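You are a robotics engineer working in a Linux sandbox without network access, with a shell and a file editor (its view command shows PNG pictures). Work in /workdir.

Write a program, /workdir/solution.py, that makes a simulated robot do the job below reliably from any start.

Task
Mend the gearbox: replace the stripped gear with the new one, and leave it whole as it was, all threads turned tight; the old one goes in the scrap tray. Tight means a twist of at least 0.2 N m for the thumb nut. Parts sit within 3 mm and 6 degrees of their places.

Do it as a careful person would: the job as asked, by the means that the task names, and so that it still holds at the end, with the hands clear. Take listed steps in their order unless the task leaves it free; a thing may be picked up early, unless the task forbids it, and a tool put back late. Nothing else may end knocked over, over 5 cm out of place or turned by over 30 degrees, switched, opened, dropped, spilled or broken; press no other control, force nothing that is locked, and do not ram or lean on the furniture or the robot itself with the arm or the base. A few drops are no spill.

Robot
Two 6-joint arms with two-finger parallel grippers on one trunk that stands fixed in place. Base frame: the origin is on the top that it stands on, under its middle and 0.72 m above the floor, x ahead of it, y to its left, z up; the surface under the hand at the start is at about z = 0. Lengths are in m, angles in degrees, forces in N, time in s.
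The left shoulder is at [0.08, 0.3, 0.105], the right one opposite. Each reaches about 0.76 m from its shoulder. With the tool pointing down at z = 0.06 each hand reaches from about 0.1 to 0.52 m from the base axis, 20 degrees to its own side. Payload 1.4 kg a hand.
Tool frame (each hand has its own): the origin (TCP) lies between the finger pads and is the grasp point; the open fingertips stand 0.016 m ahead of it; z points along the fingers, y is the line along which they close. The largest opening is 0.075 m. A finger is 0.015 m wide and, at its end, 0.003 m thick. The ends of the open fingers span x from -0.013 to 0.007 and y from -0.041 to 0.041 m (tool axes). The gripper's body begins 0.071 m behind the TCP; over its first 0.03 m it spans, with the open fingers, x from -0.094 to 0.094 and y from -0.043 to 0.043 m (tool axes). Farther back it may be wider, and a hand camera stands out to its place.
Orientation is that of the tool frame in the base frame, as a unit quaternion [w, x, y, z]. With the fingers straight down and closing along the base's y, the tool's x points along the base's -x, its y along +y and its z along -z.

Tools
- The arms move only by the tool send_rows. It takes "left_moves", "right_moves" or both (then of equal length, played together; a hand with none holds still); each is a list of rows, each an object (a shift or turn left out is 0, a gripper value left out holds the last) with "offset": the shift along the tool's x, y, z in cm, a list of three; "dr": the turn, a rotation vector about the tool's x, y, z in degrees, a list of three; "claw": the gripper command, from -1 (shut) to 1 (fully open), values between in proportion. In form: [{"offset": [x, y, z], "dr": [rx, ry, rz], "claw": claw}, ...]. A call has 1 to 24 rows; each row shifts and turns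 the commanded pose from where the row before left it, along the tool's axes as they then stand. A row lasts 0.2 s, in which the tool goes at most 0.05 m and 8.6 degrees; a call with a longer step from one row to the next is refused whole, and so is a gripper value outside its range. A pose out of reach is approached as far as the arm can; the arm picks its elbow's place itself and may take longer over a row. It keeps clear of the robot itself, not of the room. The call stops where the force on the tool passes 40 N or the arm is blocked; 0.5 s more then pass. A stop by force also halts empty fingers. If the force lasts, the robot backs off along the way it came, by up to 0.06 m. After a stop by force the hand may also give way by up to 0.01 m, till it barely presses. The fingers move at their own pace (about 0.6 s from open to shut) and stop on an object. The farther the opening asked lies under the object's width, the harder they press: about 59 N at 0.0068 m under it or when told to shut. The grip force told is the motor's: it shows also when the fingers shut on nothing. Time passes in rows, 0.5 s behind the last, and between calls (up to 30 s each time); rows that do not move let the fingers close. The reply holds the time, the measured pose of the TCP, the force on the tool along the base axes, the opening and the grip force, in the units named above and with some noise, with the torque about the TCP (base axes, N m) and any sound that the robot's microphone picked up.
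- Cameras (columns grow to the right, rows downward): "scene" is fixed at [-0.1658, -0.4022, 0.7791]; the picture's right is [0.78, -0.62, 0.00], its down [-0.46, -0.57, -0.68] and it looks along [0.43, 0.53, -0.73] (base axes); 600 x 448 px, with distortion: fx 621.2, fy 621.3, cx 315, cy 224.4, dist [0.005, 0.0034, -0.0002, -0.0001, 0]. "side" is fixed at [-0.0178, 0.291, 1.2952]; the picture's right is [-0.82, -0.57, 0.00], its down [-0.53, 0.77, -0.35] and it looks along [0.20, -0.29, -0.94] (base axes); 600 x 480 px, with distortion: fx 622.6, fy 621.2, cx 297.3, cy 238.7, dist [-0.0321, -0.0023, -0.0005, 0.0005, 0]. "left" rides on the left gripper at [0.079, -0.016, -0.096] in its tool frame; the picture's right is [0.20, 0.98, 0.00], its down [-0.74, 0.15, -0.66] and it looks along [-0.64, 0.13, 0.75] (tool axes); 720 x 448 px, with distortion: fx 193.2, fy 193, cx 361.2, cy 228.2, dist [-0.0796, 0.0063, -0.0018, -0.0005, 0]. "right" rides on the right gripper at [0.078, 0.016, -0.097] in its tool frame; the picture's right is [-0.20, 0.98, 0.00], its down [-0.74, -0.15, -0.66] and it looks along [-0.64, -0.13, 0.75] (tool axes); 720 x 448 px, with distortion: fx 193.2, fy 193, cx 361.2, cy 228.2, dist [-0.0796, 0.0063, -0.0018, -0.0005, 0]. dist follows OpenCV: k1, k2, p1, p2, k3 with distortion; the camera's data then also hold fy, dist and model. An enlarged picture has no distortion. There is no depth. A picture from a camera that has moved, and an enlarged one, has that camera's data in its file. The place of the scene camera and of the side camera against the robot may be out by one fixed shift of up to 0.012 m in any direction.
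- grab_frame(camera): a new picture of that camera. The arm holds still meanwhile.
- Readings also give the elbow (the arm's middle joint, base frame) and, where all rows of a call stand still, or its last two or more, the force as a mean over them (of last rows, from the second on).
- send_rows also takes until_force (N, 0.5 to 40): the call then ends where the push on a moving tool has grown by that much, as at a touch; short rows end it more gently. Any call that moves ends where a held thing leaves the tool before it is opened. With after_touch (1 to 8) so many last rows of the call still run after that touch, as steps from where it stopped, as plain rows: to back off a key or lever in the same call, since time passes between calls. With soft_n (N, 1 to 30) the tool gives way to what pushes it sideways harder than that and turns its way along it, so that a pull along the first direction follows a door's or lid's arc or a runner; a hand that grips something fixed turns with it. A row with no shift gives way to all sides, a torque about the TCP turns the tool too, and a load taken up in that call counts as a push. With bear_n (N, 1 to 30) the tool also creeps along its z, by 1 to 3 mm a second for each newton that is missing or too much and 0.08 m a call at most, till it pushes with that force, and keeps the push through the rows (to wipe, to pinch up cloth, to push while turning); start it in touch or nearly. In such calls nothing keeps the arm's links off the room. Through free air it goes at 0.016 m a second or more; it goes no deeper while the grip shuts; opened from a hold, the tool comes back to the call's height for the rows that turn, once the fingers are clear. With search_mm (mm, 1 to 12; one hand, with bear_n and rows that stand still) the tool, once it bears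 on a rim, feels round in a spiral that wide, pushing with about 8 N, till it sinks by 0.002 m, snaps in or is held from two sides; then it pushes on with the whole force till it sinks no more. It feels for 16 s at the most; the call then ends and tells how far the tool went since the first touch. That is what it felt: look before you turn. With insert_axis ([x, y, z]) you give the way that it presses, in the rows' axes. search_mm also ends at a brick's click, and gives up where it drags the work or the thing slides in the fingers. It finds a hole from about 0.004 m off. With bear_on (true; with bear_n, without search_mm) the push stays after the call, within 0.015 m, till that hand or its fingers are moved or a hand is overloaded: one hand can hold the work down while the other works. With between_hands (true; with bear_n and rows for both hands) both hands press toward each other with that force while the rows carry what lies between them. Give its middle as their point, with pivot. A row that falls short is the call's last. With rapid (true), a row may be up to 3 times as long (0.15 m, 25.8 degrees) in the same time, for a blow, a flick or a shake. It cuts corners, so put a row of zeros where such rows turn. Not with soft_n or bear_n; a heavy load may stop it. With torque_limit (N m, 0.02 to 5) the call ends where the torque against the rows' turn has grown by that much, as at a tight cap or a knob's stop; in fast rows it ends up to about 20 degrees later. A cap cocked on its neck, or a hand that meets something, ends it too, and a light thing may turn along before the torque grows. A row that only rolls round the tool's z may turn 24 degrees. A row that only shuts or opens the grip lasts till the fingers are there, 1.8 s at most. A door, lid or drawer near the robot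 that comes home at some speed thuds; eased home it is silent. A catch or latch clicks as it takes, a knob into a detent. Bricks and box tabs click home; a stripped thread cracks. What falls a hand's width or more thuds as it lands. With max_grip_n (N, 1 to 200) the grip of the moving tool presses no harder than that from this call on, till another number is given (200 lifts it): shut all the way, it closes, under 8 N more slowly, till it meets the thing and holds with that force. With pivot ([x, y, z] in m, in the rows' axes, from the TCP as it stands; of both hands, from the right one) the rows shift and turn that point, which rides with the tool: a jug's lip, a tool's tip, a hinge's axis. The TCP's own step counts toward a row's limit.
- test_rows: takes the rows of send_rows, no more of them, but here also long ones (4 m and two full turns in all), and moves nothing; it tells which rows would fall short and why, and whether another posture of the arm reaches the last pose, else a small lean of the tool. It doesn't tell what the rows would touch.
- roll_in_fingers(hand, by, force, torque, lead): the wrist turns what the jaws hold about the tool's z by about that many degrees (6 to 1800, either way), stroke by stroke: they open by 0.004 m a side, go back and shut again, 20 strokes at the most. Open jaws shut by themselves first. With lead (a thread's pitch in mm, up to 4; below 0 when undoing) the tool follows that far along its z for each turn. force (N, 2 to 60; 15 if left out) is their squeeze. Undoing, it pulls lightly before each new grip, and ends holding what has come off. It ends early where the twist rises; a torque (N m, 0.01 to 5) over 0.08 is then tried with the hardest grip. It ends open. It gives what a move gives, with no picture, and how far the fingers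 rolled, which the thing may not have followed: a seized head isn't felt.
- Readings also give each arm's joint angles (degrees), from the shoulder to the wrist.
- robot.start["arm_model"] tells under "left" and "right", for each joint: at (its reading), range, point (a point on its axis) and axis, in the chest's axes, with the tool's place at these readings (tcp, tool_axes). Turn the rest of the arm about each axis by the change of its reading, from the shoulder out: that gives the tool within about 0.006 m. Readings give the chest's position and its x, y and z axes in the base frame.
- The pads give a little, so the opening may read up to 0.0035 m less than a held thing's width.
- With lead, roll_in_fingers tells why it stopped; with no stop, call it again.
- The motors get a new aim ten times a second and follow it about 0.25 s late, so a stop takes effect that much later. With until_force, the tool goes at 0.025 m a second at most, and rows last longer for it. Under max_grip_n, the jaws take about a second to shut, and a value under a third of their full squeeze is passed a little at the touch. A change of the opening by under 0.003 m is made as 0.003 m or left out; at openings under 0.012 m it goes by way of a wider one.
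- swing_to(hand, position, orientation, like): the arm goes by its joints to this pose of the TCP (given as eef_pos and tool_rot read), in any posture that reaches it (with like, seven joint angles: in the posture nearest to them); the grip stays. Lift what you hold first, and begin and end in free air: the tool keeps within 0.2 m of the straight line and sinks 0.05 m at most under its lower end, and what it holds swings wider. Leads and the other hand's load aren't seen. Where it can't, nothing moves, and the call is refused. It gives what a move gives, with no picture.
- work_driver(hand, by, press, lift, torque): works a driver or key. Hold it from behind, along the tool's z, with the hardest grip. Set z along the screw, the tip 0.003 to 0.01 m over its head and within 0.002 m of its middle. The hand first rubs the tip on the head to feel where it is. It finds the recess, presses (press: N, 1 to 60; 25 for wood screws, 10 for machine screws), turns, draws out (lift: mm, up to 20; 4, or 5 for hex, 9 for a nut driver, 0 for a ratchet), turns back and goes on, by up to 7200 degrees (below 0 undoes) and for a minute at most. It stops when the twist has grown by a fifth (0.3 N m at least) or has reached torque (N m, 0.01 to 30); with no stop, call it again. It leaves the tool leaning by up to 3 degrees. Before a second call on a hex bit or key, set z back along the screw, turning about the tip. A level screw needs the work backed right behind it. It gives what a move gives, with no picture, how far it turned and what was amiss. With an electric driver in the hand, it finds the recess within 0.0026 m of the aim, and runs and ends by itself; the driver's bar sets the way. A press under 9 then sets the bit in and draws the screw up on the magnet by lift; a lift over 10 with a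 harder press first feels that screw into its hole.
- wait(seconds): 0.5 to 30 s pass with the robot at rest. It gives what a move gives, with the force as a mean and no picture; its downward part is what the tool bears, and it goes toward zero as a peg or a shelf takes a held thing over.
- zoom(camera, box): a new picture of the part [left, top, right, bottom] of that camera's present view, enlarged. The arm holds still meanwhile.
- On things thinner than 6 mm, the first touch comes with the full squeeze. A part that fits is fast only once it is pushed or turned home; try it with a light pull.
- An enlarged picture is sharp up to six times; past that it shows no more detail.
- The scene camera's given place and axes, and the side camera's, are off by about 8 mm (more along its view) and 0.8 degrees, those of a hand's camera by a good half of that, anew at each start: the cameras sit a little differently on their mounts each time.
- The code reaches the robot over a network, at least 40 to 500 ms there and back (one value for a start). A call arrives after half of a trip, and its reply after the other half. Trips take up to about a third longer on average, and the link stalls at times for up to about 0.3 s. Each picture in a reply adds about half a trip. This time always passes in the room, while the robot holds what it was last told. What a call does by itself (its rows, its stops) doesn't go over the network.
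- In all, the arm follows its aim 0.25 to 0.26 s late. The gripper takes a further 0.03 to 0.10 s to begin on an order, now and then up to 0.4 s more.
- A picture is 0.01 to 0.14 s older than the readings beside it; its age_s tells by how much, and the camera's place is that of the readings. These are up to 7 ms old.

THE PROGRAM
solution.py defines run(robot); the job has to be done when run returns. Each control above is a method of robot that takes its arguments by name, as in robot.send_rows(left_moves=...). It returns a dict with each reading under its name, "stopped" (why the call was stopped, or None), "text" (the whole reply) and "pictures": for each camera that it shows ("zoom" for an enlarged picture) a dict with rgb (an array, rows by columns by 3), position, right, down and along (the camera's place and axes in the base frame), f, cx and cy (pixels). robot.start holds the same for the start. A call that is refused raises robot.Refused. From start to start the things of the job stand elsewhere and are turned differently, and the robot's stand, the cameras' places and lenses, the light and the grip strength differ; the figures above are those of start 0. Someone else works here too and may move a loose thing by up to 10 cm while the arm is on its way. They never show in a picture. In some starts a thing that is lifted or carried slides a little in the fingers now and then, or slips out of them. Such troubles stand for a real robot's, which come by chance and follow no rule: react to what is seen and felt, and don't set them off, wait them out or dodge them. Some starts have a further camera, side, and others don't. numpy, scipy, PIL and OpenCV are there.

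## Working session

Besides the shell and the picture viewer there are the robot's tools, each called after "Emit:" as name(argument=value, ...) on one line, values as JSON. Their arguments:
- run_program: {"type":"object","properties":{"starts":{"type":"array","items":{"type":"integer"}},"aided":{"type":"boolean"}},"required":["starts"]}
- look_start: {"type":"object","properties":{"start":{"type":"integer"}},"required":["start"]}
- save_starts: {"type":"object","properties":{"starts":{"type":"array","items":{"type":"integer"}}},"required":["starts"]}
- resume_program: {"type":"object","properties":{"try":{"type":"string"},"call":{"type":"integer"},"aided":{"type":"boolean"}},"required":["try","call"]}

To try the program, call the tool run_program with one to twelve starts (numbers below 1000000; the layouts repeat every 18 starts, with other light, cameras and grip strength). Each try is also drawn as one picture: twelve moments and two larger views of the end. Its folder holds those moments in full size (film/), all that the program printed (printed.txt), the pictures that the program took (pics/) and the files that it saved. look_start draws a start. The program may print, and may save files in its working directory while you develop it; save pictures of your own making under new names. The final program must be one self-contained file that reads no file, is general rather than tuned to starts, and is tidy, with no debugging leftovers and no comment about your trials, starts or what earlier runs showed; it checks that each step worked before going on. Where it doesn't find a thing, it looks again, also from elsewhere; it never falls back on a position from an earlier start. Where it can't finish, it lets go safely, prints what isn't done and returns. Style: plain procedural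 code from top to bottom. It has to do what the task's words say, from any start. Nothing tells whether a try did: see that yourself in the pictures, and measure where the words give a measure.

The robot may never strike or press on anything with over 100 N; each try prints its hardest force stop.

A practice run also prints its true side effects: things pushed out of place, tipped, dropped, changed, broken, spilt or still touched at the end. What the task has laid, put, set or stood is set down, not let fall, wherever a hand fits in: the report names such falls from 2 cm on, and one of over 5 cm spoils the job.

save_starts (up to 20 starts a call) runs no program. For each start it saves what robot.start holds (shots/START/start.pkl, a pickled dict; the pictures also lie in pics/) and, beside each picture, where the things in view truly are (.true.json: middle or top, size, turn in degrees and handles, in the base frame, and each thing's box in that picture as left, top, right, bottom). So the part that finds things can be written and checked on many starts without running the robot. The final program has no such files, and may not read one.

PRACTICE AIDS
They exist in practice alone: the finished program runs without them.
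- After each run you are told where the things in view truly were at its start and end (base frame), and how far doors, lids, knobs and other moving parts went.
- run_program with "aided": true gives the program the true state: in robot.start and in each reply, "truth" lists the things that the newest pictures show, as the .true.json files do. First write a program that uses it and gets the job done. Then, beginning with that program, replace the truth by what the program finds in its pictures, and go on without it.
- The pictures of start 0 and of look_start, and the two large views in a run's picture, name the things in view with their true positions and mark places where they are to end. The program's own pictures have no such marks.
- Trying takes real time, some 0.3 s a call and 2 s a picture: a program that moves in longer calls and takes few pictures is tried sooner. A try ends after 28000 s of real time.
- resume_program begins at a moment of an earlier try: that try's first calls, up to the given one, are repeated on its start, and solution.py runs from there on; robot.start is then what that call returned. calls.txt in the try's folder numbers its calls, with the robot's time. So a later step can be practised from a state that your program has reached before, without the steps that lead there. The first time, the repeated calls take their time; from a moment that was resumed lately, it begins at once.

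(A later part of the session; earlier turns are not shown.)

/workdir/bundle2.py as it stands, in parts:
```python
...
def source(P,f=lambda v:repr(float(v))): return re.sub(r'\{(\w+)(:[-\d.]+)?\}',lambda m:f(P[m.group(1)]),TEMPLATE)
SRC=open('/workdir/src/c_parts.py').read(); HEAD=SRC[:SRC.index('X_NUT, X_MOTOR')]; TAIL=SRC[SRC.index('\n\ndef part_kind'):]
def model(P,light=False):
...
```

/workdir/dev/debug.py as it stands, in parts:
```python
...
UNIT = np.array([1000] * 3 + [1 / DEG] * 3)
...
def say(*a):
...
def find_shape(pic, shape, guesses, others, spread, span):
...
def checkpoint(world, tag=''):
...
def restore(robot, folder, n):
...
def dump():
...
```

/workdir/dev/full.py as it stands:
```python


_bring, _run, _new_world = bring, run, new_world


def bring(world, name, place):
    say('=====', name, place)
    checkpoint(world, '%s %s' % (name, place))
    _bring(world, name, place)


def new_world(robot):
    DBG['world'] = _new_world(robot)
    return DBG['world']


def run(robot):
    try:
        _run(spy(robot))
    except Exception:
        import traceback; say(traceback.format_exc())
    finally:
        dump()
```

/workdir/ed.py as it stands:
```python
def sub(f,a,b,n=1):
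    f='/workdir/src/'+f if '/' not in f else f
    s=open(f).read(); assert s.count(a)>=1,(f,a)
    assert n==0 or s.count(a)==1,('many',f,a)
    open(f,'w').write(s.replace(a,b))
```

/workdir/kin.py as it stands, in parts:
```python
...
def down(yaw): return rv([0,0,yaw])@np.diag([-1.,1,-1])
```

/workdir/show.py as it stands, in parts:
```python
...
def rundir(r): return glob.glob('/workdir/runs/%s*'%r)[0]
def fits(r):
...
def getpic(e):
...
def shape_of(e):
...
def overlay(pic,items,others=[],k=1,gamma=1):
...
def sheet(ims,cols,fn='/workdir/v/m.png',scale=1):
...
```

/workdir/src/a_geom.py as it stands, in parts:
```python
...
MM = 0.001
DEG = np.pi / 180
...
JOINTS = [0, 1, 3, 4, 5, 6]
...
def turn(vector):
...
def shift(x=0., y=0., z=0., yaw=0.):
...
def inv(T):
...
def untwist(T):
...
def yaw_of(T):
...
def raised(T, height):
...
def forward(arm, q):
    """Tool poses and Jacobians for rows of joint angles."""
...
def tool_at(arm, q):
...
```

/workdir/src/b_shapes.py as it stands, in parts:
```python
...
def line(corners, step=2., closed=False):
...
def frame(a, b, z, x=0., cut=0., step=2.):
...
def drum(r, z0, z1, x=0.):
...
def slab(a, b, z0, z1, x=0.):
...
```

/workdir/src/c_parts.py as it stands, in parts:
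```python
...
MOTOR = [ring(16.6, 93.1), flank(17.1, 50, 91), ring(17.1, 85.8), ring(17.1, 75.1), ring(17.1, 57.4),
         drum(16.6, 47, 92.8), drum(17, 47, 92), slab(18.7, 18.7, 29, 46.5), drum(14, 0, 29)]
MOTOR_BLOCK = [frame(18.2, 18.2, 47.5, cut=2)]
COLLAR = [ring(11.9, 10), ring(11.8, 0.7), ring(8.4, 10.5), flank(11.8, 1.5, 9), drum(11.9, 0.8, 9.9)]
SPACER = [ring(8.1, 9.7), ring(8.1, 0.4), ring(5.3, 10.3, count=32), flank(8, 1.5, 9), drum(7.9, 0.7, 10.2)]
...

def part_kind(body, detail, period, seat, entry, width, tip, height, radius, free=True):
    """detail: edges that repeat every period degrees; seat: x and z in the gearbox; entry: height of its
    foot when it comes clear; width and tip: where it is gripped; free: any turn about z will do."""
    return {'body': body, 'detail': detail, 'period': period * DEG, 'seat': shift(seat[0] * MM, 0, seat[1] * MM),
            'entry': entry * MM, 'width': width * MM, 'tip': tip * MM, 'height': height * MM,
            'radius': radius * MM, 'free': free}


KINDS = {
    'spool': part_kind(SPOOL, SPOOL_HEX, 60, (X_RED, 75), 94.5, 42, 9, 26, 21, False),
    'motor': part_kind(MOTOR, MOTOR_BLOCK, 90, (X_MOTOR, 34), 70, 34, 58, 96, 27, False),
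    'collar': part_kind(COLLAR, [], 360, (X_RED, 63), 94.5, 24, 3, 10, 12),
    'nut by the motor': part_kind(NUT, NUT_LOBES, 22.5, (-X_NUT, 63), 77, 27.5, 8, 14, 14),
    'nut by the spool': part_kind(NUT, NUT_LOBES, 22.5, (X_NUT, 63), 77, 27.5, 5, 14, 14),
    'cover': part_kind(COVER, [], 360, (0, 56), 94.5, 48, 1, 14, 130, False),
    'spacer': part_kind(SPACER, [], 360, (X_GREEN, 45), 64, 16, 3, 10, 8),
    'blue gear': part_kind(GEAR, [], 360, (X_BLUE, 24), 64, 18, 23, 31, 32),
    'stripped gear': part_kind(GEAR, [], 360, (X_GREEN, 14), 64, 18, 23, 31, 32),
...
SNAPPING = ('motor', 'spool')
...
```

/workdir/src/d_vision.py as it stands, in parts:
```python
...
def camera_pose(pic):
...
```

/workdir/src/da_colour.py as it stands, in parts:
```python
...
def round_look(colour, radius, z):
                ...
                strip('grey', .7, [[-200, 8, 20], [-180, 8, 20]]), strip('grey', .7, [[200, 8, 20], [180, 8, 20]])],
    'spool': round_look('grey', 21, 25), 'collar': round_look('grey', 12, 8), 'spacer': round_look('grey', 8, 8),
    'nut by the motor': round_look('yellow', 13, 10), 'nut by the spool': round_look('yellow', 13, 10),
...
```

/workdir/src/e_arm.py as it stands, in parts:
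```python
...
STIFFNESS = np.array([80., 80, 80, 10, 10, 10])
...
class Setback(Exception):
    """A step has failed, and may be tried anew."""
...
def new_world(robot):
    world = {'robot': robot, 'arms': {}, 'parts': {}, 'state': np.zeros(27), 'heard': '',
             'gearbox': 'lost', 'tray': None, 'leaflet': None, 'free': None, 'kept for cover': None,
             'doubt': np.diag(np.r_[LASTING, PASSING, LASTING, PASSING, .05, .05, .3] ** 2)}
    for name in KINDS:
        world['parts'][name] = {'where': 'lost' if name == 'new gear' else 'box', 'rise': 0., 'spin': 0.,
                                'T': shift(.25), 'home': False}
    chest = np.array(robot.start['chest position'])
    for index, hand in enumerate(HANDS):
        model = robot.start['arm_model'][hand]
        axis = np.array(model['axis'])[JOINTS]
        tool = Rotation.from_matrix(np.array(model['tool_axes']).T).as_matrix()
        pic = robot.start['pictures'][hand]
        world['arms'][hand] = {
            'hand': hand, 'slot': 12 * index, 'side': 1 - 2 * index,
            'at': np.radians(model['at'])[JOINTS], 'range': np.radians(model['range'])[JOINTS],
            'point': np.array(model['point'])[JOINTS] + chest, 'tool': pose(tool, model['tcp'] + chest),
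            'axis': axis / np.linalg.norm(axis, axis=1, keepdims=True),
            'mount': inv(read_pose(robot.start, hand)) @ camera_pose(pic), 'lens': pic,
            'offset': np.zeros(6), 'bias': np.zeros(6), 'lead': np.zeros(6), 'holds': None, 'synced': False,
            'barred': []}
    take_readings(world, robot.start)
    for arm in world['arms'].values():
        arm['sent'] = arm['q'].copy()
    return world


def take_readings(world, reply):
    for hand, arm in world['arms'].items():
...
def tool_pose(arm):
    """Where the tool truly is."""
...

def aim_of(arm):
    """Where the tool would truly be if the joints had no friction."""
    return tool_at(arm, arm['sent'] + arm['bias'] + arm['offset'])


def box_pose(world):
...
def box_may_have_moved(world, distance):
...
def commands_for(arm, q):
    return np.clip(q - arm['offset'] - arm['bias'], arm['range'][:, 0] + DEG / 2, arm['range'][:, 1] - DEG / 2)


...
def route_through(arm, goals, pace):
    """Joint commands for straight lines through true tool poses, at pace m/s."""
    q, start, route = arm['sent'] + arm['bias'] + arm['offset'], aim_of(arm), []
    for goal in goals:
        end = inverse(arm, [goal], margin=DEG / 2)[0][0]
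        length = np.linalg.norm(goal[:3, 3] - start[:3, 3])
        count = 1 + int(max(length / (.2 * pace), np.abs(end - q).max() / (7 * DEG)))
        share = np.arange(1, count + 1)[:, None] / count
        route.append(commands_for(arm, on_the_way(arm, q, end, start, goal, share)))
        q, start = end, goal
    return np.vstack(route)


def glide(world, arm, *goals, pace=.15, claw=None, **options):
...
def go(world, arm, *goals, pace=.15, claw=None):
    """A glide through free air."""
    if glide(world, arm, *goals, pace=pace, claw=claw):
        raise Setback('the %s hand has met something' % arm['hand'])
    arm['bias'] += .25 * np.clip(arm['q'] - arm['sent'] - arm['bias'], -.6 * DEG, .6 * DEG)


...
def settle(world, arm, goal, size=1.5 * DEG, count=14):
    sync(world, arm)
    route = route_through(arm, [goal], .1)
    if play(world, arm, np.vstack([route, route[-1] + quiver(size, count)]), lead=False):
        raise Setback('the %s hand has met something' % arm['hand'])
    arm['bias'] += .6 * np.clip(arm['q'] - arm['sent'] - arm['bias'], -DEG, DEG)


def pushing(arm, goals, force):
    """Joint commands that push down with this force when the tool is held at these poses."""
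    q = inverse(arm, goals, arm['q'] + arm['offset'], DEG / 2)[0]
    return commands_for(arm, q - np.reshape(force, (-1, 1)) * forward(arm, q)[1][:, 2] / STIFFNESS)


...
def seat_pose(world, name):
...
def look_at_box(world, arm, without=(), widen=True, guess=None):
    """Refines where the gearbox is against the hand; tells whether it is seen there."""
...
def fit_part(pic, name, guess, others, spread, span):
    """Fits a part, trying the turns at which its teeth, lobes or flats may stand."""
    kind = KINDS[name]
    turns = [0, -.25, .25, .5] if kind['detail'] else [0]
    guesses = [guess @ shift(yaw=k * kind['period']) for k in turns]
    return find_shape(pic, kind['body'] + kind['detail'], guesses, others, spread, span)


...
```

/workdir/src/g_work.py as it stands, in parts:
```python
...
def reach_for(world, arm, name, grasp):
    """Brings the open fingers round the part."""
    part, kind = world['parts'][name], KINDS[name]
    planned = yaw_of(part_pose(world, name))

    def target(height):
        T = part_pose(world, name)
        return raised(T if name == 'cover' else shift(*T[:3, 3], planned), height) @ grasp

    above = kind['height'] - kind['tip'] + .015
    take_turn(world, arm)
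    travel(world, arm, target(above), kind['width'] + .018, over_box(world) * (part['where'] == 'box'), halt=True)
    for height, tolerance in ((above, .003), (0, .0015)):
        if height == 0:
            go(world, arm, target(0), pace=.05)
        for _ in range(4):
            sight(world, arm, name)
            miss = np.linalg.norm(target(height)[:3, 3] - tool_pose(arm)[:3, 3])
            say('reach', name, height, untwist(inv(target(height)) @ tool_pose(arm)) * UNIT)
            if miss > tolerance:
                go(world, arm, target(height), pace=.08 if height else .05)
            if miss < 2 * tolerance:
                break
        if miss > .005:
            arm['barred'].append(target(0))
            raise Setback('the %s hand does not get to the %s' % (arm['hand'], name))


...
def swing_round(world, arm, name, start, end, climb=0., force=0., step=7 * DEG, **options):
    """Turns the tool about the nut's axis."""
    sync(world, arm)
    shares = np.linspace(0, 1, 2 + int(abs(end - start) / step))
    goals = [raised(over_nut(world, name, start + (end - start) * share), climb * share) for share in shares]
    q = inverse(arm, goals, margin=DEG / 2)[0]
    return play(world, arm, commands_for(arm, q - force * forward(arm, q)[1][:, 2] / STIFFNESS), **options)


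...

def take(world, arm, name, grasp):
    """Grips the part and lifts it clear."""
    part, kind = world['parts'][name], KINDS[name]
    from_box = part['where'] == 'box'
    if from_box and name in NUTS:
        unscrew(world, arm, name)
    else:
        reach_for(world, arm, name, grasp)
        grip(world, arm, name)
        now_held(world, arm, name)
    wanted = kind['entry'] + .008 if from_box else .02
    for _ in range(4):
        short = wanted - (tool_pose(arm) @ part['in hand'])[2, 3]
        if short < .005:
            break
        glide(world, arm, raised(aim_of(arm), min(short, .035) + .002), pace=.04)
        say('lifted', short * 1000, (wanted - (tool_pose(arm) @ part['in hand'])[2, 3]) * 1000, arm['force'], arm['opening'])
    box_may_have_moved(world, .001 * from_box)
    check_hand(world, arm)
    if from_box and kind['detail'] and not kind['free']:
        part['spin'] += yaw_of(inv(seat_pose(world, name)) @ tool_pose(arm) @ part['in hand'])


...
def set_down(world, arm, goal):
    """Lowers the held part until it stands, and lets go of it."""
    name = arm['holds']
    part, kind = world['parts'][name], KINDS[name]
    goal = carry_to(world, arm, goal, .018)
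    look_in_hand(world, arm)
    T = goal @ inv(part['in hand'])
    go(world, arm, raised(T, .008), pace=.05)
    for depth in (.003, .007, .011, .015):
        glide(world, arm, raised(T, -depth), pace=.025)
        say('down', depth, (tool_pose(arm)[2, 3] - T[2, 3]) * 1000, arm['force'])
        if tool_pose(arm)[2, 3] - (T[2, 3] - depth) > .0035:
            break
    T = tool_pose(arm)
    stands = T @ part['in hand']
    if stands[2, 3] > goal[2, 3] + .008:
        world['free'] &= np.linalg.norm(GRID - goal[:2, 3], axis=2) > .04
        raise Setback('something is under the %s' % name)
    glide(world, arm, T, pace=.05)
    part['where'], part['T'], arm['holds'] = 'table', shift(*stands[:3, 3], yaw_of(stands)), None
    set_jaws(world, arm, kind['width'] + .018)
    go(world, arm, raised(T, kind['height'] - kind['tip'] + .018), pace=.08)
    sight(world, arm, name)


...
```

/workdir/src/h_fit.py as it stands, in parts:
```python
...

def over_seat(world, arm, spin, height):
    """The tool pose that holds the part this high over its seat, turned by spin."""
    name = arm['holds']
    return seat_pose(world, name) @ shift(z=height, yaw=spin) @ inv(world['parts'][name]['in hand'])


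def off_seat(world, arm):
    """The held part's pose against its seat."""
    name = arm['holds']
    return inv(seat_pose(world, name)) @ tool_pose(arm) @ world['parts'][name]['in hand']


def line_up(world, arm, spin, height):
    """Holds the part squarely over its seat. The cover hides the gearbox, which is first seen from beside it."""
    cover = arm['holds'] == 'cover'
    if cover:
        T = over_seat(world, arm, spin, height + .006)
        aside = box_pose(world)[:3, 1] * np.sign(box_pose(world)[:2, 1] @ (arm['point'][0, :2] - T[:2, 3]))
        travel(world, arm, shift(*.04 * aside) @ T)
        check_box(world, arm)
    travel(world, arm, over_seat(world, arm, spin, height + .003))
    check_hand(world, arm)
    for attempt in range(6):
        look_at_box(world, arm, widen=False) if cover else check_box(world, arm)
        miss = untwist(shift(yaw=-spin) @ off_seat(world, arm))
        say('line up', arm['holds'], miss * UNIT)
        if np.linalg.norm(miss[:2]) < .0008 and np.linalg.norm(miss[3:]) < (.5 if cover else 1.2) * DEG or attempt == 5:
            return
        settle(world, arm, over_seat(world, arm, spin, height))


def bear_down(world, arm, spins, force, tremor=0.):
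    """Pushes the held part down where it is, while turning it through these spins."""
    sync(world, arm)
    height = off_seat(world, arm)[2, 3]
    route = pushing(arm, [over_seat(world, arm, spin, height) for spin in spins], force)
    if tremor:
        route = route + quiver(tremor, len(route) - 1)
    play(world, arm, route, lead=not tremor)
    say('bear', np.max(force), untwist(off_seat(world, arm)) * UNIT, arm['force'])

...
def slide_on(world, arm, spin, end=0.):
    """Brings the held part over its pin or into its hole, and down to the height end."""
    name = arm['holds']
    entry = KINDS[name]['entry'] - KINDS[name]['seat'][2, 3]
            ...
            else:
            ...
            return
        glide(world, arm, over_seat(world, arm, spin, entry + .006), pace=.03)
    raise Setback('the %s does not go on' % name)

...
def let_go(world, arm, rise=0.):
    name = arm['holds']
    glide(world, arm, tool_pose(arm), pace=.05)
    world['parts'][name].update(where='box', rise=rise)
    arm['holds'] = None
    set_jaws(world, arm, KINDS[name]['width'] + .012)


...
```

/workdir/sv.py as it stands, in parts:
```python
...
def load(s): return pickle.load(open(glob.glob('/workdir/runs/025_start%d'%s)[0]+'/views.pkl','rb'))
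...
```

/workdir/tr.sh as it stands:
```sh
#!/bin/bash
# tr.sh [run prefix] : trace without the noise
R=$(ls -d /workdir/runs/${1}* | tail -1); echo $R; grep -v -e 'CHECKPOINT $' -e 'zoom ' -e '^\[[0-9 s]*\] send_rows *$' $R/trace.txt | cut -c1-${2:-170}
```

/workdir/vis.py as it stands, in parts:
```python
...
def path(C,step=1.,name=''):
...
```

```bash
cd /workdir; mkdir -p old/v4 && cp src/*.py old/v4/ && cat > /tmp/e1.py <<'E'
import sys; sys.path.insert(0,'/workdir')
from ed import sub
sub('c_parts.py',"""         drum(16.6, 47, 92.8), drum(17, 47, 92), slab(18.7, 18.7, 29, 46.5), drum(14, 0, 29)]
MOTOR_BLOCK = [frame(18.2, 18.2, 47.5, cut=2)]
""","""         drum(16.6, 47, 92.8), drum(17, 47, 92), slab(18.4, 18.4, 29.5, 46.3), drum(3, 11, 29), drum(12, 0, 11)]
MOTOR_BLOCK = [frame(18.8, 18.8, 46.3, cut=2, step=1.2), frame(18.6, 18.6, 29.5, cut=2, step=1.2)]
MOTOR_BLOCK += [line([[x, y, 31], [x, y, 45]], 1.2) for x in (-18.6, 18.6) for y in (-18.6, 18.6)]
""")
sub('c_parts.py',"""def part_kind(body, detail, period, seat, entry, width, tip, height, radius, free=True):""","""def part_kind(body, detail, period, seat, entry, width, tip, height, radius, weight, free=True):""")
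sub('c_parts.py',"""'radius': radius * MM, 'free': free}""","""'radius': radius * MM, 'weight': weight, 'free': free}""")
sub('c_parts.py',"42, 9, 26, 21, False","42, 9, 26, 21, .3, False")
sub('c_parts.py',"34, 58, 96, 27, False","34, 58, 96, 27, 2.6, False")
sub('c_parts.py',"24, 3, 10, 12)","24, 3, 10, 12, .1)")
sub('c_parts.py',"14, 14),","14, 14, .4),",0)
sub('c_parts.py',"48, 1, 14, 130, False","48, 1, 14, 130, 1.9, False")
sub('c_parts.py',"16, 3, 10, 8)","16, 3, 10, 8, 0)")
sub('c_parts.py',"31, 32),","31, 32, .3),",0)
sub('da_colour.py',"'collar': round_look('grey', 12, 8), 'spacer': round_look('grey', 8, 8)","'collar': round_look('yellow', 12, 8), 'spacer': round_look('black', 8, 8)")
# sag
sub('e_arm.py',"""def aim_of(arm):
    \"\"\"Where the tool would truly be if the joints had no friction.\"\"\"
    return tool_at(arm, arm['sent'] + arm['bias'] + arm['offset'])
""","""def giving(arm, q, force):
    \"\"\"How far the joints give way when a force pushes the tool down.\"\"\"
    return -np.reshape(force, (-1, 1)) * forward(arm, np.atleast_2d(q))[1][:, 2] / STIFFNESS


def sag(arm, q):
    return giving(arm, q, KINDS[arm['holds']]['weight'] if arm['holds'] else 0.).reshape(q.shape)


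def aimed_joints(arm):
    \"\"\"Where the joints would truly be if they had no friction.\"\"\"
    return arm['sent'] + arm['bias'] + arm['offset'] + sag(arm, arm['sent'])


def aim_of(arm):
    return tool_at(arm, aimed_joints(arm))
""")
sub('e_arm.py',"""    return np.clip(q - arm['offset'] - arm['bias'], arm['range'][:, 0] + DEG / 2, arm['range'][:, 1] - DEG / 2)""",
"""    return np.clip(q - arm['offset'] - arm['bias'] - sag(arm, q), *(arm['range'] + [DEG / 2, -DEG / 2]).T)""")
sub('e_arm.py',"q, start, route = arm['sent'] + arm['bias'] + arm['offset'], aim_of(arm), []","q, start, route = aimed_joints(arm), aim_of(arm), []")
sub('e_arm.py',"arm['bias'] += .25 * np.clip(arm['q'] - arm['sent'] - arm['bias'], -.6 * DEG, .6 * DEG)","arm['bias'] += .1 * np.clip(arm['q'] + arm['offset'] - aimed_joints(arm), -.6 * DEG, .6 * DEG) - .1 * arm['bias']")
sub('e_arm.py',"arm['bias'] += .6 * np.clip(arm['q'] - arm['sent'] - arm['bias'], -DEG, DEG)","arm['bias'] += .5 * np.clip(arm['q'] + arm['offset'] - aimed_joints(arm), -DEG, DEG)")
sub('e_arm.py',"return commands_for(arm, q - np.reshape(force, (-1, 1)) * forward(arm, q)[1][:, 2] / STIFFNESS)","return commands_for(arm, q + giving(arm, q, force))")
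sub('g_work.py',"commands_for(arm, q - force * forward(arm, q)[1][:, 2] / STIFFNESS)","commands_for(arm, q + giving(arm, q, force))")
sub('e_arm.py',"""    guesses = [guess @ shift(yaw=k * kind['period']) for k in turns]
    return find_shape(pic, kind['body'] + kind['detail'], guesses, others, spread, span)
""","""    fits = [find_shape(pic, kind['body'] + kind['detail'], [guess @ shift(yaw=k * kind['period'])], others, spread, span)
            for k in turns]
    return max(fits + [dict(fits[0], score=fits[0]['score'] + .02)], key=lambda fit: fit['score'])
""")
sub('g_work.py',"""            if miss < 2 * tolerance:
                break
        if miss > .005:
            arm['barred'].append(target(0))
            raise Setback('the %s hand does not get to the %s' % (arm['hand'], name))
""","""            if miss < 2 * tolerance:
                break
        if miss > 2 * tolerance + .002:
            arm['barred'].append(target(0))
            raise Setback('the %s hand does not get to the %s' % (arm['hand'], name))
""")
sub('g_work.py',"""def take(world, arm, name, grasp):""","""def over_seat(world, arm, spin, height):
    \"\"\"The tool pose that holds the part this high over its seat, turned by spin.\"\"\"
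    name = arm['holds']
    return seat_pose(world, name) @ shift(z=height, yaw=spin) @ inv(world['parts'][name]['in hand'])


def off_seat(world, arm):
    \"\"\"The held part's pose against its seat.\"\"\"
    name = arm['holds']
    return inv(seat_pose(world, name)) @ tool_pose(arm) @ world['parts'][name]['in hand']


def draw_off(world, arm):
    \"\"\"Draws the held part up and clear of the gearbox; where it catches, it is let down a little and shifted.\"\"\"
    name = arm['holds']
    clear = KINDS[name]['entry'] - KINDS[name]['seat'][2, 3] + .006
    spin, aside, pull = yaw_of(off_seat(world, arm)), np.zeros(3), .011
    for _ in range(24):
        height = off_seat(world, arm)[2, 3]
        if height > clear - .002:
            return
        glide(world, arm, shift(*aside) @ over_seat(world, arm, spin, min(height + pull, clear + .004)), pace=.03)
        reached = off_seat(world, arm)[2, 3]
        say('draw', name, pull, untwist(shift(yaw=-spin) @ off_seat(world, arm)) * UNIT, arm['force'])
        if reached > height + .0025:
            pull = .011
        elif reached < .003 and name in SNAPPING:
            pull = min(pull + .004, .03)
        else:
            glide(world, arm, shift(*aside) @ over_seat(world, arm, spin, max(0, reached - .003)), pace=.03)
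            box_may_have_moved(world, .001)
            look_at_box(world, arm, widen=name != 'cover')
            miss = box_pose(world)[:3, :3] @ turn([0, 0, world['parts'][name]['spin']]) @ off_seat(world, arm)[:3, 3]
            aside = np.clip(aside - miss * [1, 1, 0], -.003, .003)
            say('CAUGHT', name, miss * 1000)
            glide(world, arm, shift(*aside) @ over_seat(world, arm, spin, max(0, reached - .003)), pace=.03)
    raise Setback('the %s does not come off' % name)


def take(world, arm, name, grasp):""")
sub('g_work.py',"""    wanted = kind['entry'] + .008 if from_box else .02
    for _ in range(4):
        short = wanted - (tool_pose(arm) @ part['in hand'])[2, 3]
        if short < .005:
            break
        glide(world, arm, raised(aim_of(arm), min(short, .035) + .002), pace=.04)
        say('lifted', short * 1000, (wanted - (tool_pose(arm) @ part['in hand'])[2, 3]) * 1000, arm['force'], arm['opening'])
    box_may_have_moved(world, .001 * from_box)
""","""    if from_box:
        draw_off(world, arm)
        box_may_have_moved(world, .001)
    else:
        glide(world, arm, raised(tool_pose(arm), .022), pace=.04)
""")
sub('h_fit.py','''def over_seat(world, arm, spin, height):
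    """The tool pose that holds the part this high over its seat, turned by spin."""
    name = arm['holds']
    return seat_pose(world, name) @ shift(z=height, yaw=spin) @ inv(world['parts'][name]['in hand'])


def off_seat(world, arm):
    """The held part's pose against its seat."""
    name = arm['holds']
    return inv(seat_pose(world, name)) @ tool_pose(arm) @ world['parts'][name]['in hand']


''','')
sub('h_fit.py',"""        glide(world, arm, over_seat(world, arm, spin, entry + .006), pace=.03)
""","""        draw_off(world, arm)
""")
sub('g_work.py',"""    glide(world, arm, T, pace=.05)
    part['where'], part['T'], arm['holds'] = 'table', shift(*stands[:3, 3], yaw_of(stands)), None
""","""    part['where'], part['T'], arm['holds'] = 'table', shift(*stands[:3, 3], yaw_of(stands)), None
    glide(world, arm, T, pace=.05)
""")
sub('h_fit.py',"""    glide(world, arm, tool_pose(arm), pace=.05)
    world['parts'][name].update(where='box', rise=rise)
    arm['holds'] = None
""","""    world['parts'][name].update(where='box', rise=rise)
    arm['holds'] = None
    glide(world, arm, tool_pose(arm), pace=.05)
""")
sub('j_main.py',"""    for arm in world['arms'].values():
        T = tool_pose(arm)
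        if T[2, 3] < .16:
""","""    for arm in world['arms'].values():
        if arm['holds'] and np.linalg.norm(off_seat(world, arm)[:2, 3]) < .008:
            draw_off(world, arm)
        T = tool_pose(arm)
        if T[2, 3] < .16:
""")
E
python3 /tmp/e1.py; cat > dev/res.py <<'E'


def resume_world(robot):
    """Finds the checkpoint that matches the readings of robot.start."""
    import glob
    best = None
    for folder, n in CANDIDATES:
        w = pickle.load(open('/workdir/runs/%s/ck%d.pkl' % (folder, n), 'rb'))
        e = sum(np.abs(np.radians(robot.start[h + '_joint angles'])[JOINTS] - a['q']).max() for h, a in w['arms'].items()) if 'left_joint angles' in robot.start else \
            np.linalg.norm([np.linalg.norm(tool_at(a, a['q'])[:3, 3] - (camera_pose(p) @ inv(a['mount']))[:3, 3]) for p in robot.start['pictures'].values() for a in w['arms'].values()], -np.inf)
        if best is None or e < best[0]:
            best = (e, folder, n)
    w = restore(robot, *best[1:])
    say('RESUMED', best)
    return w
E
cat > dev/r1.py <<'E'

CANDIDATES = [('032_start72', 929), ('032_start78', 877), ('032_start83', 873), ('032_start84', 854), ('032_start85', 911)]
_slide_on = slide_on


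def slide_on(world, arm, spin, end=0.):
    checkpoint(world, 'slide_on')
    _slide_on(world, arm, spin, end)


def run(robot):
    try:
        world = resume_world(robot)
        bring(world, 'motor', 'box')
    except Exception:
        import traceback; say(traceback.format_exc())
    finally:
        dump()
E
./build.sh dev/debug.py dev/full.py dev/res.py dev/r1.py; sed -n 925,932p runs/032_start72/calls.txt; ls runs/032_start72/ck* | tail -3
```

```text
925 1459.3 s send_rows
926 1460.3 s send_rows
927 1461.4 s send_rows
928 1461.5 s zoom
929 1462.1 s zoom
930 1463.9 s swing_to
931 1469.4 s send_rows
932 1472.2 s send_rows
runs/032_start72/ck894.pkl
runs/032_start72/ck929.pkl
runs/032_start72/ck98.pkl
```

Emit:
resume_program(try="032_start72", call=929, aided=true)

```text
start 72: the program ran to its end; ended at 1658 s after 119 calls; force stops 0; side effects: none; picture: runs/033_start72/film.png
truly, at the start (base frame, m): gearbox base middle [0.399, -0.011, 0.038], turned -88.0 degrees; output gear middle [0.401, -0.071, 0.054], turned -88.0 degrees; spacer middle [0.398, 0.014, 0.019], turned -88.0 degrees; gear middle [0.239, -0.177, 0.016], turned -100.0 degrees; blue gear middle [0.398, 0.014, 0.04], turned -88.0 degrees; pillar middle [0.395, 0.101, 0.035], turned -88.0 degrees; pillar middle [0.402, -0.123, 0.035], turned -88.0 degrees; gearbox cover middle [0.399, -0.011, 0.063], turned -88.0 degrees; shaft collar middle [0.401, -0.071, 0.068], turned -88.0 degrees; thumb nut middle [0.395, 0.101, 0.07], turned -88.0 degrees; thumb nut middle [0.402, -0.123, 0.07], turned -88.0 degrees; winch motor middle [0.396, 0.056, 0.082], turned -88.0 degrees; spool middle [0.401, -0.071, 0.088], turned -88.0 degrees; stripped gear middle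 [0.399, -0.029, 0.03], turned -88.0 degrees; scrap tray top [0.239, 0.153, 0.004], turned 137.0 degrees; scrap tray middle [0.239, 0.153, 0.015], turned 137.0 degrees
truly, at the end (base frame, m): gearbox base middle [0.401, -0.011, 0.038], turned -90.0 degrees; output gear middle [0.401, -0.072, 0.054], turned -84.0 degrees; spacer middle [0.4, 0.013, 0.019], turned -73.0 degrees; gear middle [0.401, -0.029, 0.03], turned 130.0 degrees; blue gear middle [0.401, 0.013, 0.04], turned -64.0 degrees; pillar middle [0.4, 0.1, 0.035], turned -90.0 degrees; pillar middle [0.401, -0.124, 0.035], turned -89.0 degrees; gearbox cover middle [0.4, -0.011, 0.063], turned -90.0 degrees; shaft collar middle [0.401, -0.071, 0.068], turned -89.0 degrees; thumb nut middle [0.4, 0.101, 0.07], turned 43.0 degrees; thumb nut middle [0.401, -0.123, 0.07], turned 110.0 degrees; winch motor middle [0.4, 0.056, 0.082], turned -91.0 degrees; spool middle [0.284, -0.072, 0.013], turned 22.0 degrees; stripped gear middle [0.238, 0.146, 0.02], turned 69.0 degrees; scrap tray top [0.239, 0.153, 0.004], turned 137.0 degrees; scrap tray middle [0.239, 0.153, 0.015], turned 137.0 degrees
```

```bash
cd /workdir; ./tr.sh 033 | grep -v '  fit look_at_box' | head -70
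```

```text
/workdir/runs/033_start72
[929 0s] RESUMED (np.float64(0.0015327334583465912), '032_start72', 929)
[929 0s] ===== motor box
[929 0s] CHECKPOINT motor box
[929 0s] MOVE motor box left 9.037319873087526 11.999999999999986
[930 1464s] travel 61.166377855867545 [ 200. -400.  180.]
[933 1473s] travel 31.4616359925126 [406.03 222.35 150.72]
[935 1476s]   fit look_at_part:motor p935 share 0.57 good 199 [-0.61  1.46 -0.41  0.4  -0.01 -1.49]
[935 1476s]   fit look_at_part:motor p935 share 0.54 good 170 [-1.41  0.22 -0.27 -0.13  0.35  3.79]
[935 1476s]   fit look_at_part:motor p935 share 0.49 good 170 [-0.77  1.24 -0.27  0.2   0.29  0.09]
[935 1476s]   fit look_at_part:motor p935 share 0.47 good 164 [-0.09  1.46 -0.32  0.29  0.12 -1.6 ]
[935 1476s] reach motor 0.053 [ -3.55  -0.92 -25.29  -0.04   0.13   0.14]
[937 1477s]   fit look_at_part:motor p937 share 0.57 good 200 [ 0.79  1.59  0.57  0.43 -0.18  0.55]
[937 1477s]   fit look_at_part:motor p937 share 0.52 good 165 [-0.07  0.92  0.67 -0.01  0.15  1.29]
[937 1477s]   fit look_at_part:motor p937 share 0.49 good 172 [ 0.65  0.82  0.7   0.17  0.07 -0.67]
[937 1477s]   fit look_at_part:motor p937 share 0.47 good 167 [ 0.87  0.45  0.76  0.16 -0.   -3.44]
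[937 1477s] reach motor 0.053 [ 1.74 -1.44  0.86 -0.12  0.16  0.17]
[939 1480s]   fit look_at_part:motor p939 share 0.63 good 220 [-0.47 -0.18 -0.35  0.58  0.22  1.1 ]
[939 1480s]   fit look_at_part:motor p939 share 0.53 good 168 [-0.05 -0.83 -0.35  0.17  0.2   1.71]
[939 1480s]   fit look_at_part:motor p939 share 0.49 good 171 [-0.53 -0.51 -0.38  0.27 -0.01 -3.43]
[939 1480s]   fit look_at_part:motor p939 share 0.48 good 168 [-0.5  -0.06 -0.37  0.39 -0.25 -0.32]
[939 1480s] reach motor 0 [-3.22  0.29 -0.75  0.27 -0.03  0.07]
[941 1481s]   fit look_at_part:motor p941 share 0.61 good 215 [-0.46 -1.16  0.28  0.57  0.27  0.06]
[941 1481s]   fit look_at_part:motor p941 share 0.53 good 164 [ 0.38 -1.89  0.3   0.06  0.21  2.18]
[941 1481s]   fit look_at_part:motor p941 share 0.48 good 170 [-1.05 -1.49  0.28  0.26  0.12 -1.59]
[941 1481s]   fit look_at_part:motor p941 share 0.47 good 164 [-1.65 -1.11  0.29  0.19  0.06  1.29]
[941 1481s] reach motor 0 [-3.06  0.36  0.1   0.15  0.02  0.27]
[943 1483s]   fit look_at_part:motor p943 share 0.62 good 215 [-0.26 -0.88 -0.03  0.65  0.24 -0.22]
[943 1483s]   fit look_at_part:motor p943 share 0.52 good 162 [ 0.38 -1.59 -0.01  0.12  0.26  1.22]
[943 1483s]   fit look_at_part:motor p943 share 0.48 good 166 [-0.73 -1.21 -0.04  0.37  0.06 -4.22]
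[943 1483s]   fit look_at_part:motor p943 share 0.46 good 161 [-1.08 -0.82 -0.01  0.39 -0.15 -1.77]
[943 1483s] reach motor 0 [-1.67  0.07  0.22  0.12  0.04  0.24]
[947 1487s]   fit look_in_hand:motor p947 share 0.44 good 104 [ 0.49  0.17 -0.11  0.51 -0.06 -0.11]
[947 1487s]   fit look_in_hand:motor p947 share 0.39 good 80 [ 0.53 -0.23 -0.    0.22  0.06 -2.28]
[947 1487s]   fit look_in_hand:motor p947 share 0.36 good 87 [ 0.35 -0.15 -0.08  0.42 -0.16  0.71]
[947 1487s]   fit look_in_hand:motor p947 share 0.36 good 85 [ 0.09 -0.28 -0.05  0.32 -0.22 -0.85]
[947 1487s]   fit look_in_hand:motor p947 share 0.44 good 104 [ 0.89  0.28 -0.2   0.52 -0.28 -1.14]
[947 1487s]   fit look_in_hand:motor p947 share 0.39 good 80 [ 0.56 -0.26  0.01  0.2   0.03 -2.23]
[947 1487s]   fit look_in_hand:motor p947 share 0.36 good 87 [ 0.37 -0.14 -0.09  0.42 -0.17  0.71]
[947 1487s]   fit look_in_hand:motor p947 share 0.35 good 84 [ 0.07 -0.22 -0.04  0.37 -0.21 -0.75]
[947 1487s]   fit look_in_hand:motor p947 share 0.34 good 78 [ 1.31 -0.43  0.62  1.21 -1.53  1.13]
[947 1487s]   fit look_in_hand:motor p947 share 0.22 good 42 [ 0.61 -2.41 -2.37 -3.73  0.11  2.51]
[947 1487s]   fit look_in_hand:motor p947 share 0.18 good 42 [-0.46 -1.4  -2.62 -2.45  1.8  -1.91]
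[947 1487s]   fit look_in_hand:motor p947 share 0.22 good 53 [-0.35 -0.53  0.    0.8  -0.31  1.7 ]
[947 1487s]   fit look_in_hand:motor p947 share 0.28 good 66 [ 2.05  2.39 -1.18 -2.69  1.36 -0.39]
[947 1487s]   fit look_in_hand:motor p947 share 0.17 good 38 [ 0.15 -0.97  1.53  0.85 -0.38  0.42]
[947 1487s]   fit look_in_hand:motor p947 share 0.19 good 47 [ 0.92  0.59  1.01  1.27 -1.02 -0.62]
[947 1487s]   fit look_in_hand:motor p947 share 0.19 good 48 [-0.19 -1.37  1.5  -0.71 -1.43 -0.58]
[947 1487s]   fit look_in_hand:motor p947 share 0.43 good 103 [ 0.68 -0.27  3.57  0.52 -0.37 -0.95]
[947 1487s]   fit look_in_hand:motor p947 share 0.39 good 80 [ 0.44 -1.06  3.91  0.21  0.03 -2.17]
[947 1487s]   fit look_in_hand:motor p947 share 0.35 good 87 [-0.3  -0.63  3.83  0.43 -0.17  0.7 ]
[947 1487s]   fit look_in_hand:motor p947 share 0.35 good 83 [-0.66 -0.5   3.86  0.3  -0.25 -0.96]
[947 1487s]   fit look_in_hand:motor p947 share 0.31 good 73 [ 0.93  1.12 -2.35 -0.33 -0.37  0.78]
[947 1487s]   fit look_in_hand:motor p947 share 0.17 good 33 [-2.65  1.77 -1.72  0.88  1.94  3.13]
[947 1487s]   fit look_in_hand:motor p947 share 0.16 good 43 [ 5.57 -1.16  1.52 -1.91 -0.56 -2.85]
[947 1487s]   fit look_in_hand:motor p947 share 0.20 good 44 [ 2.1   3.51 -1.19  2.16 -1.21  8.37]
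[947 1487s]   fit look_in_hand:motor p947 share 0.30 good 72 [ 2.51  2.18  2.4  -1.86  0.1  -0.52]
[947 1487s]   fit look_in_hand:motor p947 share 0.18 good 40 [ 1.44  3.02 -0.63  1.12 -0.76 -0.74]
[947 1487s]   fit look_in_hand:motor p947 share 0.18 good 47 [ 2.09  1.04  0.25  0.8  -1.18 -1.69]
[947 1487s]   fit look_in_hand:motor p947 share 0.16 good 42 [ 2.63  0.17  0.37  0.43 -1.74 -0.78]
[947 1487s] CHECKPOINT slide_on
[948 1488s] travel 8.595955750936696 [400.01  55.92 168.85]
[950 1494s]   fit look_in_hand:motor p950 share 0.58 good 139 [-0.41 -0.04  0.11  0.01  0.24  0.28]
[950 1494s]   fit look_in_hand:motor p950 share 0.38 good 77 [ 0.31 -0.49  0.1  -0.24 -0.22 -0.85]
[950 1494s]   fit look_in_hand:motor p950 share 0.36 good 88 [-0.19 -0.54  0.13 -0.28  0.04 -0.7 ]
[950 1494s]   fit look_in_hand:motor p950 share 0.37 good 88 [-0.62 -0.27  0.11 -0.14  0.32 -1.36]
[950 1494s]   fit look_in_hand:motor p950 share 0.58 good 139 [-0.41 -0.04  0.11  0.01  0.24  0.28]
[950 1494s]   fit look_in_hand:motor p950 share 0.38 good 76 [ 0.29 -0.65  0.12 -0.34 -0.2   0.28]
[950 1494s]   fit look_in_hand:motor p950 share 0.36 good 88 [-0.2  -0.56  0.14 -0.3   0.04 -0.72]
[950 1494s]   fit look_in_hand:motor p950 share 0.37 good 88 [-0.68 -0.29  0.12 -0.15  0.36 -1.44]
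```

```bash
cd /workdir; ./tr.sh 033 | grep -v '  fit ' | tail -n +12 | cut -c1-130
```

```text
[943 1483s] reach motor 0 [-1.67  0.07  0.22  0.12  0.04  0.24]
[947 1487s] CHECKPOINT slide_on
[948 1488s] travel 8.595955750936696 [400.01  55.92 168.85]
[951 1494s] line up motor [ 1.6  -2.87 47.69  0.59  0.32  1.64]
[953 1499s] line up motor [ 2.65 -1.04 41.57 -0.02 -0.22 -0.34]
[955 1504s] line up motor [-0.23 -1.46 40.3  -0.01  0.1   0.15]
[957 1508s] line up motor [-0.57  0.39 41.23  0.05  0.16  0.24]
[958 1510s] lower 31.226871330672168 [-0.39  0.16 27.85 -0.16  0.24 -0.21] [ 3.5 -2.4  0.1]
[959 1512s] lower 17.854869405453883 [ 0.12  0.24 14.75 -0.09  0.19 -0.27] [ 3.4 -3.3 -0.3]
[960 1513s] lower 4.749601723488187 [-0.4   0.6   7.2   0.3  -0.07 -0.21] [ 3.7 -2.5  1.1]
[961 1514s] lower -2.7969227313851177 [ 0.27  0.7   7.05  0.88 -0.42 -0.28] [ 3.2 -2.5  3. ]
[963 1519s] bear 4.0 [ 1.28 -1.77  6.59 -0.47 -0.31  0.64] [ 0.3 -0.8  0.4]
[964 1520s] lower -3.0 [ 1.4  -1.1   7.05  0.35 -0.8   0.55] [ 3.3 -2.9  4.1]
[966 1525s] bear 4.0 [ 2.21 -3.53  6.49 -0.68 -0.31 -0.91] [-4.1  2.5  1. ]
[967 1525s] lower -3.0 [ 2.34 -2.48  7.07  0.2  -0.93 -0.53] [ 3.9 -3.7  5. ]
[969 1530s] bear 4.0 [-5.79  3.29  6.66  0.56  1.    0.66] [ 1.1 -0.5  1.2]
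[970 1531s] lower -3.0 [-5.23  3.92  7.07  1.54  0.25  0.39] [ 6.4 -2.6  4.3]
[972 1536s] bear 4.0 [-3.38 -1.33  6.93 -0.25  0.36 -0.61] [ 3.2 -1.9  1.6]
[973 1537s] lower -3.0 [-2.37 -1.16  6.9   0.45 -0.2  -0.66] [ 4.4 -3.7  4.3]
[975 1542s] bear 4.0 [-0.86 -0.74  6.49 -0.23  0.12  0.77] [-2.8  1.5 -0.5]
[976 1543s] lower -3.0 [-0.71  0.63  6.83  0.63 -0.57  0.4 ] [-1.5 -0.3  2.9]
[978 1548s] bear 4.0 [-2.55 -0.77  6.56 -0.19  0.42 -0.61] [0.9 0.  2. ]
[979 1548s] lower -3.0 [-2.34 -0.19  6.83  0.52 -0.12 -0.64] [ 5.2 -3.9  5.3]
[980 1550s] draw motor 0.011 [ 0.15  0.7  19.89  0.34 -0.29 -0.35] [-2.5  1.8 -4.2]
[981 1551s] draw motor 0.011 [-0.23 -1.36 32.59  0.19 -0.17 -0.48] [-5.9  4.1 -5.1]
[982 1552s] draw motor 0.011 [-0.74 -0.3  44.93  0.17 -0.18 -0.35] [-5.3  3.9 -5.8]
[983 1553s] travel 13.358248355330831 [401.87  56.67 168.74]
[986 1555s] line up motor [-1.71  0.22 40.06 -0.29  0.49  0.32]
[988 1559s] line up motor [-0.02 -0.11 39.67  0.02  0.2  -0.12]
[989 1561s] lower 29.668472269937553 [-0.66  0.31 28.03 -0.2   0.24 -0.  ] [ 6.4 -3.9  0. ]
[990 1562s] lower 18.025195261185157 [-0.83  0.36 15.7  -0.23  0.21  0.05] [ 4.3 -3.2 -0.3]
[991 1564s] lower 5.7020598243249045 [-0.13  0.42  6.98  0.04  0.03 -0.02] [ 5.1 -2.   0.8]
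[992 1565s] lower -3.0 [ 0.05  0.89  6.63  0.77 -0.42 -0.03] [ 4.7 -2.8  4.8]
[994 1570s] bear 4.0 [ 0.13 -1.97  6.54 -0.32 -0.2   0.59] [-0.1  0.2 -0.5]
[995 1571s] lower -3.0 [-0.28 -0.97  6.89  0.23 -0.58  0.62] [ 4.8 -3.9  3.1]
[997 1576s] bear 4.0 [ 1.69 -5.74  6.61 -1.12 -0.35 -0.7 ] [-0.8  0.5  1.2]
[998 1577s] lower -3.0 [ 1.94 -4.9   6.87 -0.09 -0.95 -0.37] [ 4.2 -3.3  4.2]
[1000 1582s] bear 4.0 [-5.18 -0.6   6.36 -0.32  0.9   0.74] [ 0.1  0.2 -1. ]
[1001 1582s] lower -3.0 [-4.49 -0.13  6.83  0.48  0.33  0.52] [ 3.  -2.6  3.7]
[1003 1587s] bear 4.0 [-2.13 -1.3   6.41 -0.33  0.47 -0.56] [ 0.5 -0.4  1.8]
[1004 1588s] lower -3.0 [-2.   -0.58  6.84  0.45 -0.15 -0.47] [ 4.3 -3.4  4.4]
[1006 1593s] bear 4.0 [-2.42 -0.48  6.35 -0.29  0.3   0.61] [-2.1  1.8 -3.1]
[1007 1594s] lower -3.0 [-1.75 -0.3   6.78  0.46 -0.07  0.52] [ 0.8 -0.7  1.9]
[1009 1598s] bear 4.0 [-1.74 -1.08  6.35 -0.26  0.35 -0.78] [-3.5  1.9 -1.6]
[1010 1599s] lower -3.0 [-1.38 -0.64  6.49  0.29 -0.05 -0.46] [ 0.6 -0.1  0.3]
[1011 1601s] draw motor 0.011 [-0.45  0.25 19.32  0.39 -0.18 -0.25] [-4.5  3.5 -4.9]
[1012 1602s] draw motor 0.011 [-0.25  0.44 31.92  0.33 -0.16 -0.25] [-4.7  2.1 -4.1]
[1013 1603s] draw motor 0.011 [ 0.2  -0.16 45.88  0.34 -0.15 -0.42] [-2.1  2.5 -4.7]
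[1014 1604s] travel 13.100634837381843 [401.86  56.74 168.82]
[1017 1606s] line up motor [-0.03  1.1  41.29 -0.08  0.2   0.12]
[1019 1610s] line up motor [ 0.57 -0.92 40.52 -0.2   0.   -0.03]
[1021 1614s] line up motor [-0.83  0.14 42.62  0.19  0.05 -0.02]
[1023 1619s] line up motor [-1.71  0.52 40.66  0.15  0.25 -0.08]
[1025 1623s] line up motor [ 0.72  1.23 40.17  0.16 -0.07  0.01]
[1027 1627s] line up motor [-1.16 -0.47 42.23 -0.03  0.15 -0.04]
[1028 1629s] lower 32.22927710555657 [-0.84  1.15 29.81 -0.23  0.19  0.07] [ 0.2 -0.3 -2. ]
[1029 1630s] lower 19.80976817937697 [ 0.02 -0.28 18.43 -0.16  0.26 -0.18] [ 6.2 -5.   0.9]
[1030 1632s] lower 8.427593396012771 [-0.62 -0.1   7.46 -0.15  0.25 -0.08] [ 7.5 -4.   0.7]
[1031 1633s] lower -2.5380169504533363 [-0.01  0.21  6.68  0.54 -0.19 -0.03] [ 3.9 -2.8  4. ]
[1033 1638s] bear 4.0 [ 0.06  0.5   4.11 -0.18  0.03  1.84] [-2.9  1.4 -3.1]
[1034 1639s] lower -3.0 [ 1.26  0.87  4.2   0.58 -0.38  1.71] [ 4.  -4.2  2.4]
[1035 1641s] bear 6.0 [ 0.03  0.74  3.4   0.05 -0.03  1.84] [-1.5  0.8  1. ]
[1036 1642s] lower -3.0 [ 0.53  1.16  3.45  0.6  -0.57  1.85] [ 1.6 -1.7  0. ]
[1037 1644s] bear 6.0 [-0.56  0.95  2.71  0.23 -0.15  1.91] [ 1.8 -1.9  4.3]
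[1038 1646s] bear 10.0 [ 0.43 -0.09 -0.42 -0.16  0.1   1.73] [-3.5  2.8  5.5]
[1039 1648s] bear 14.0 [ 0.66 -0.25 -0.85  0.03  0.09  1.65] [ 1.4 -1.  13.8]
[1040 1650s] bear 18.0 [-0.51 -0.06 -1.58 -0.1   0.18  1.71] [ 1.2 -2.3 18.8]
[1041 1652s] send_rows  heard: snap
[1041 1652s] bear 22.0 [-0.54 -0.28 -3.   -0.08  0.2   1.77] [-3.8  1.7 18.9]
[1042 1653s] bear 22.0 [ 0.47  1.72 -0.17  0.31 -0.42  1.91] [ 2.1 -2.6 -0.4]
[1048 1658s] rise motor 0.03183326563607758 0.7189941615017267
```

```bash
cd /workdir; python3 - <<'E'
import pickle,numpy as np
for f,n in [('032_start72', 929), ('032_start78', 877), ('032_start83', 873), ('032_start84', 854), ('032_start85', 911),('032_start77',1043),('032_start81',944)]:
    try: w=pickle.load(open('runs/%s/ck%d.pkl'%(f,n),'rb')); print(f,np.degrees(w['parts']['motor']['spin']))
    except Exception as e: print(e)
E
python3 - <<'E'
exec(open('/workdir/show.py').read().split("if __name__")[0])
F=fits('033')
ims=[]
for n in (947,950,984):
    es=[e for e in F if e['pic']['n']==n]; e=max(es,key=lambda e:e['share'])
    im=overlay(getpic(e),[(shape_of(e),e['T'])],k=2,gamma=.8)[0:560,400:1100]; ims.append(im)
ims.append(np.array(Image.open(rundir('033')+'/p0957.png')))
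sheet(ims,2)
E
```

```text
032_start72 -3.4647472260049
032_start78 -1.6126954810051701
032_start83 3.2565682307217885
032_start84 0.5955347430665382
032_start85 -2.7000280988694327
032_start77 0.09134444315327651
[Errno 2] No such file or directory: 'runs/032_start81/ck944.pkl'Traceback (most recent call last):
  File "<stdin>", line 5, in <module>
ValueError: max() iterable argument is empty
```

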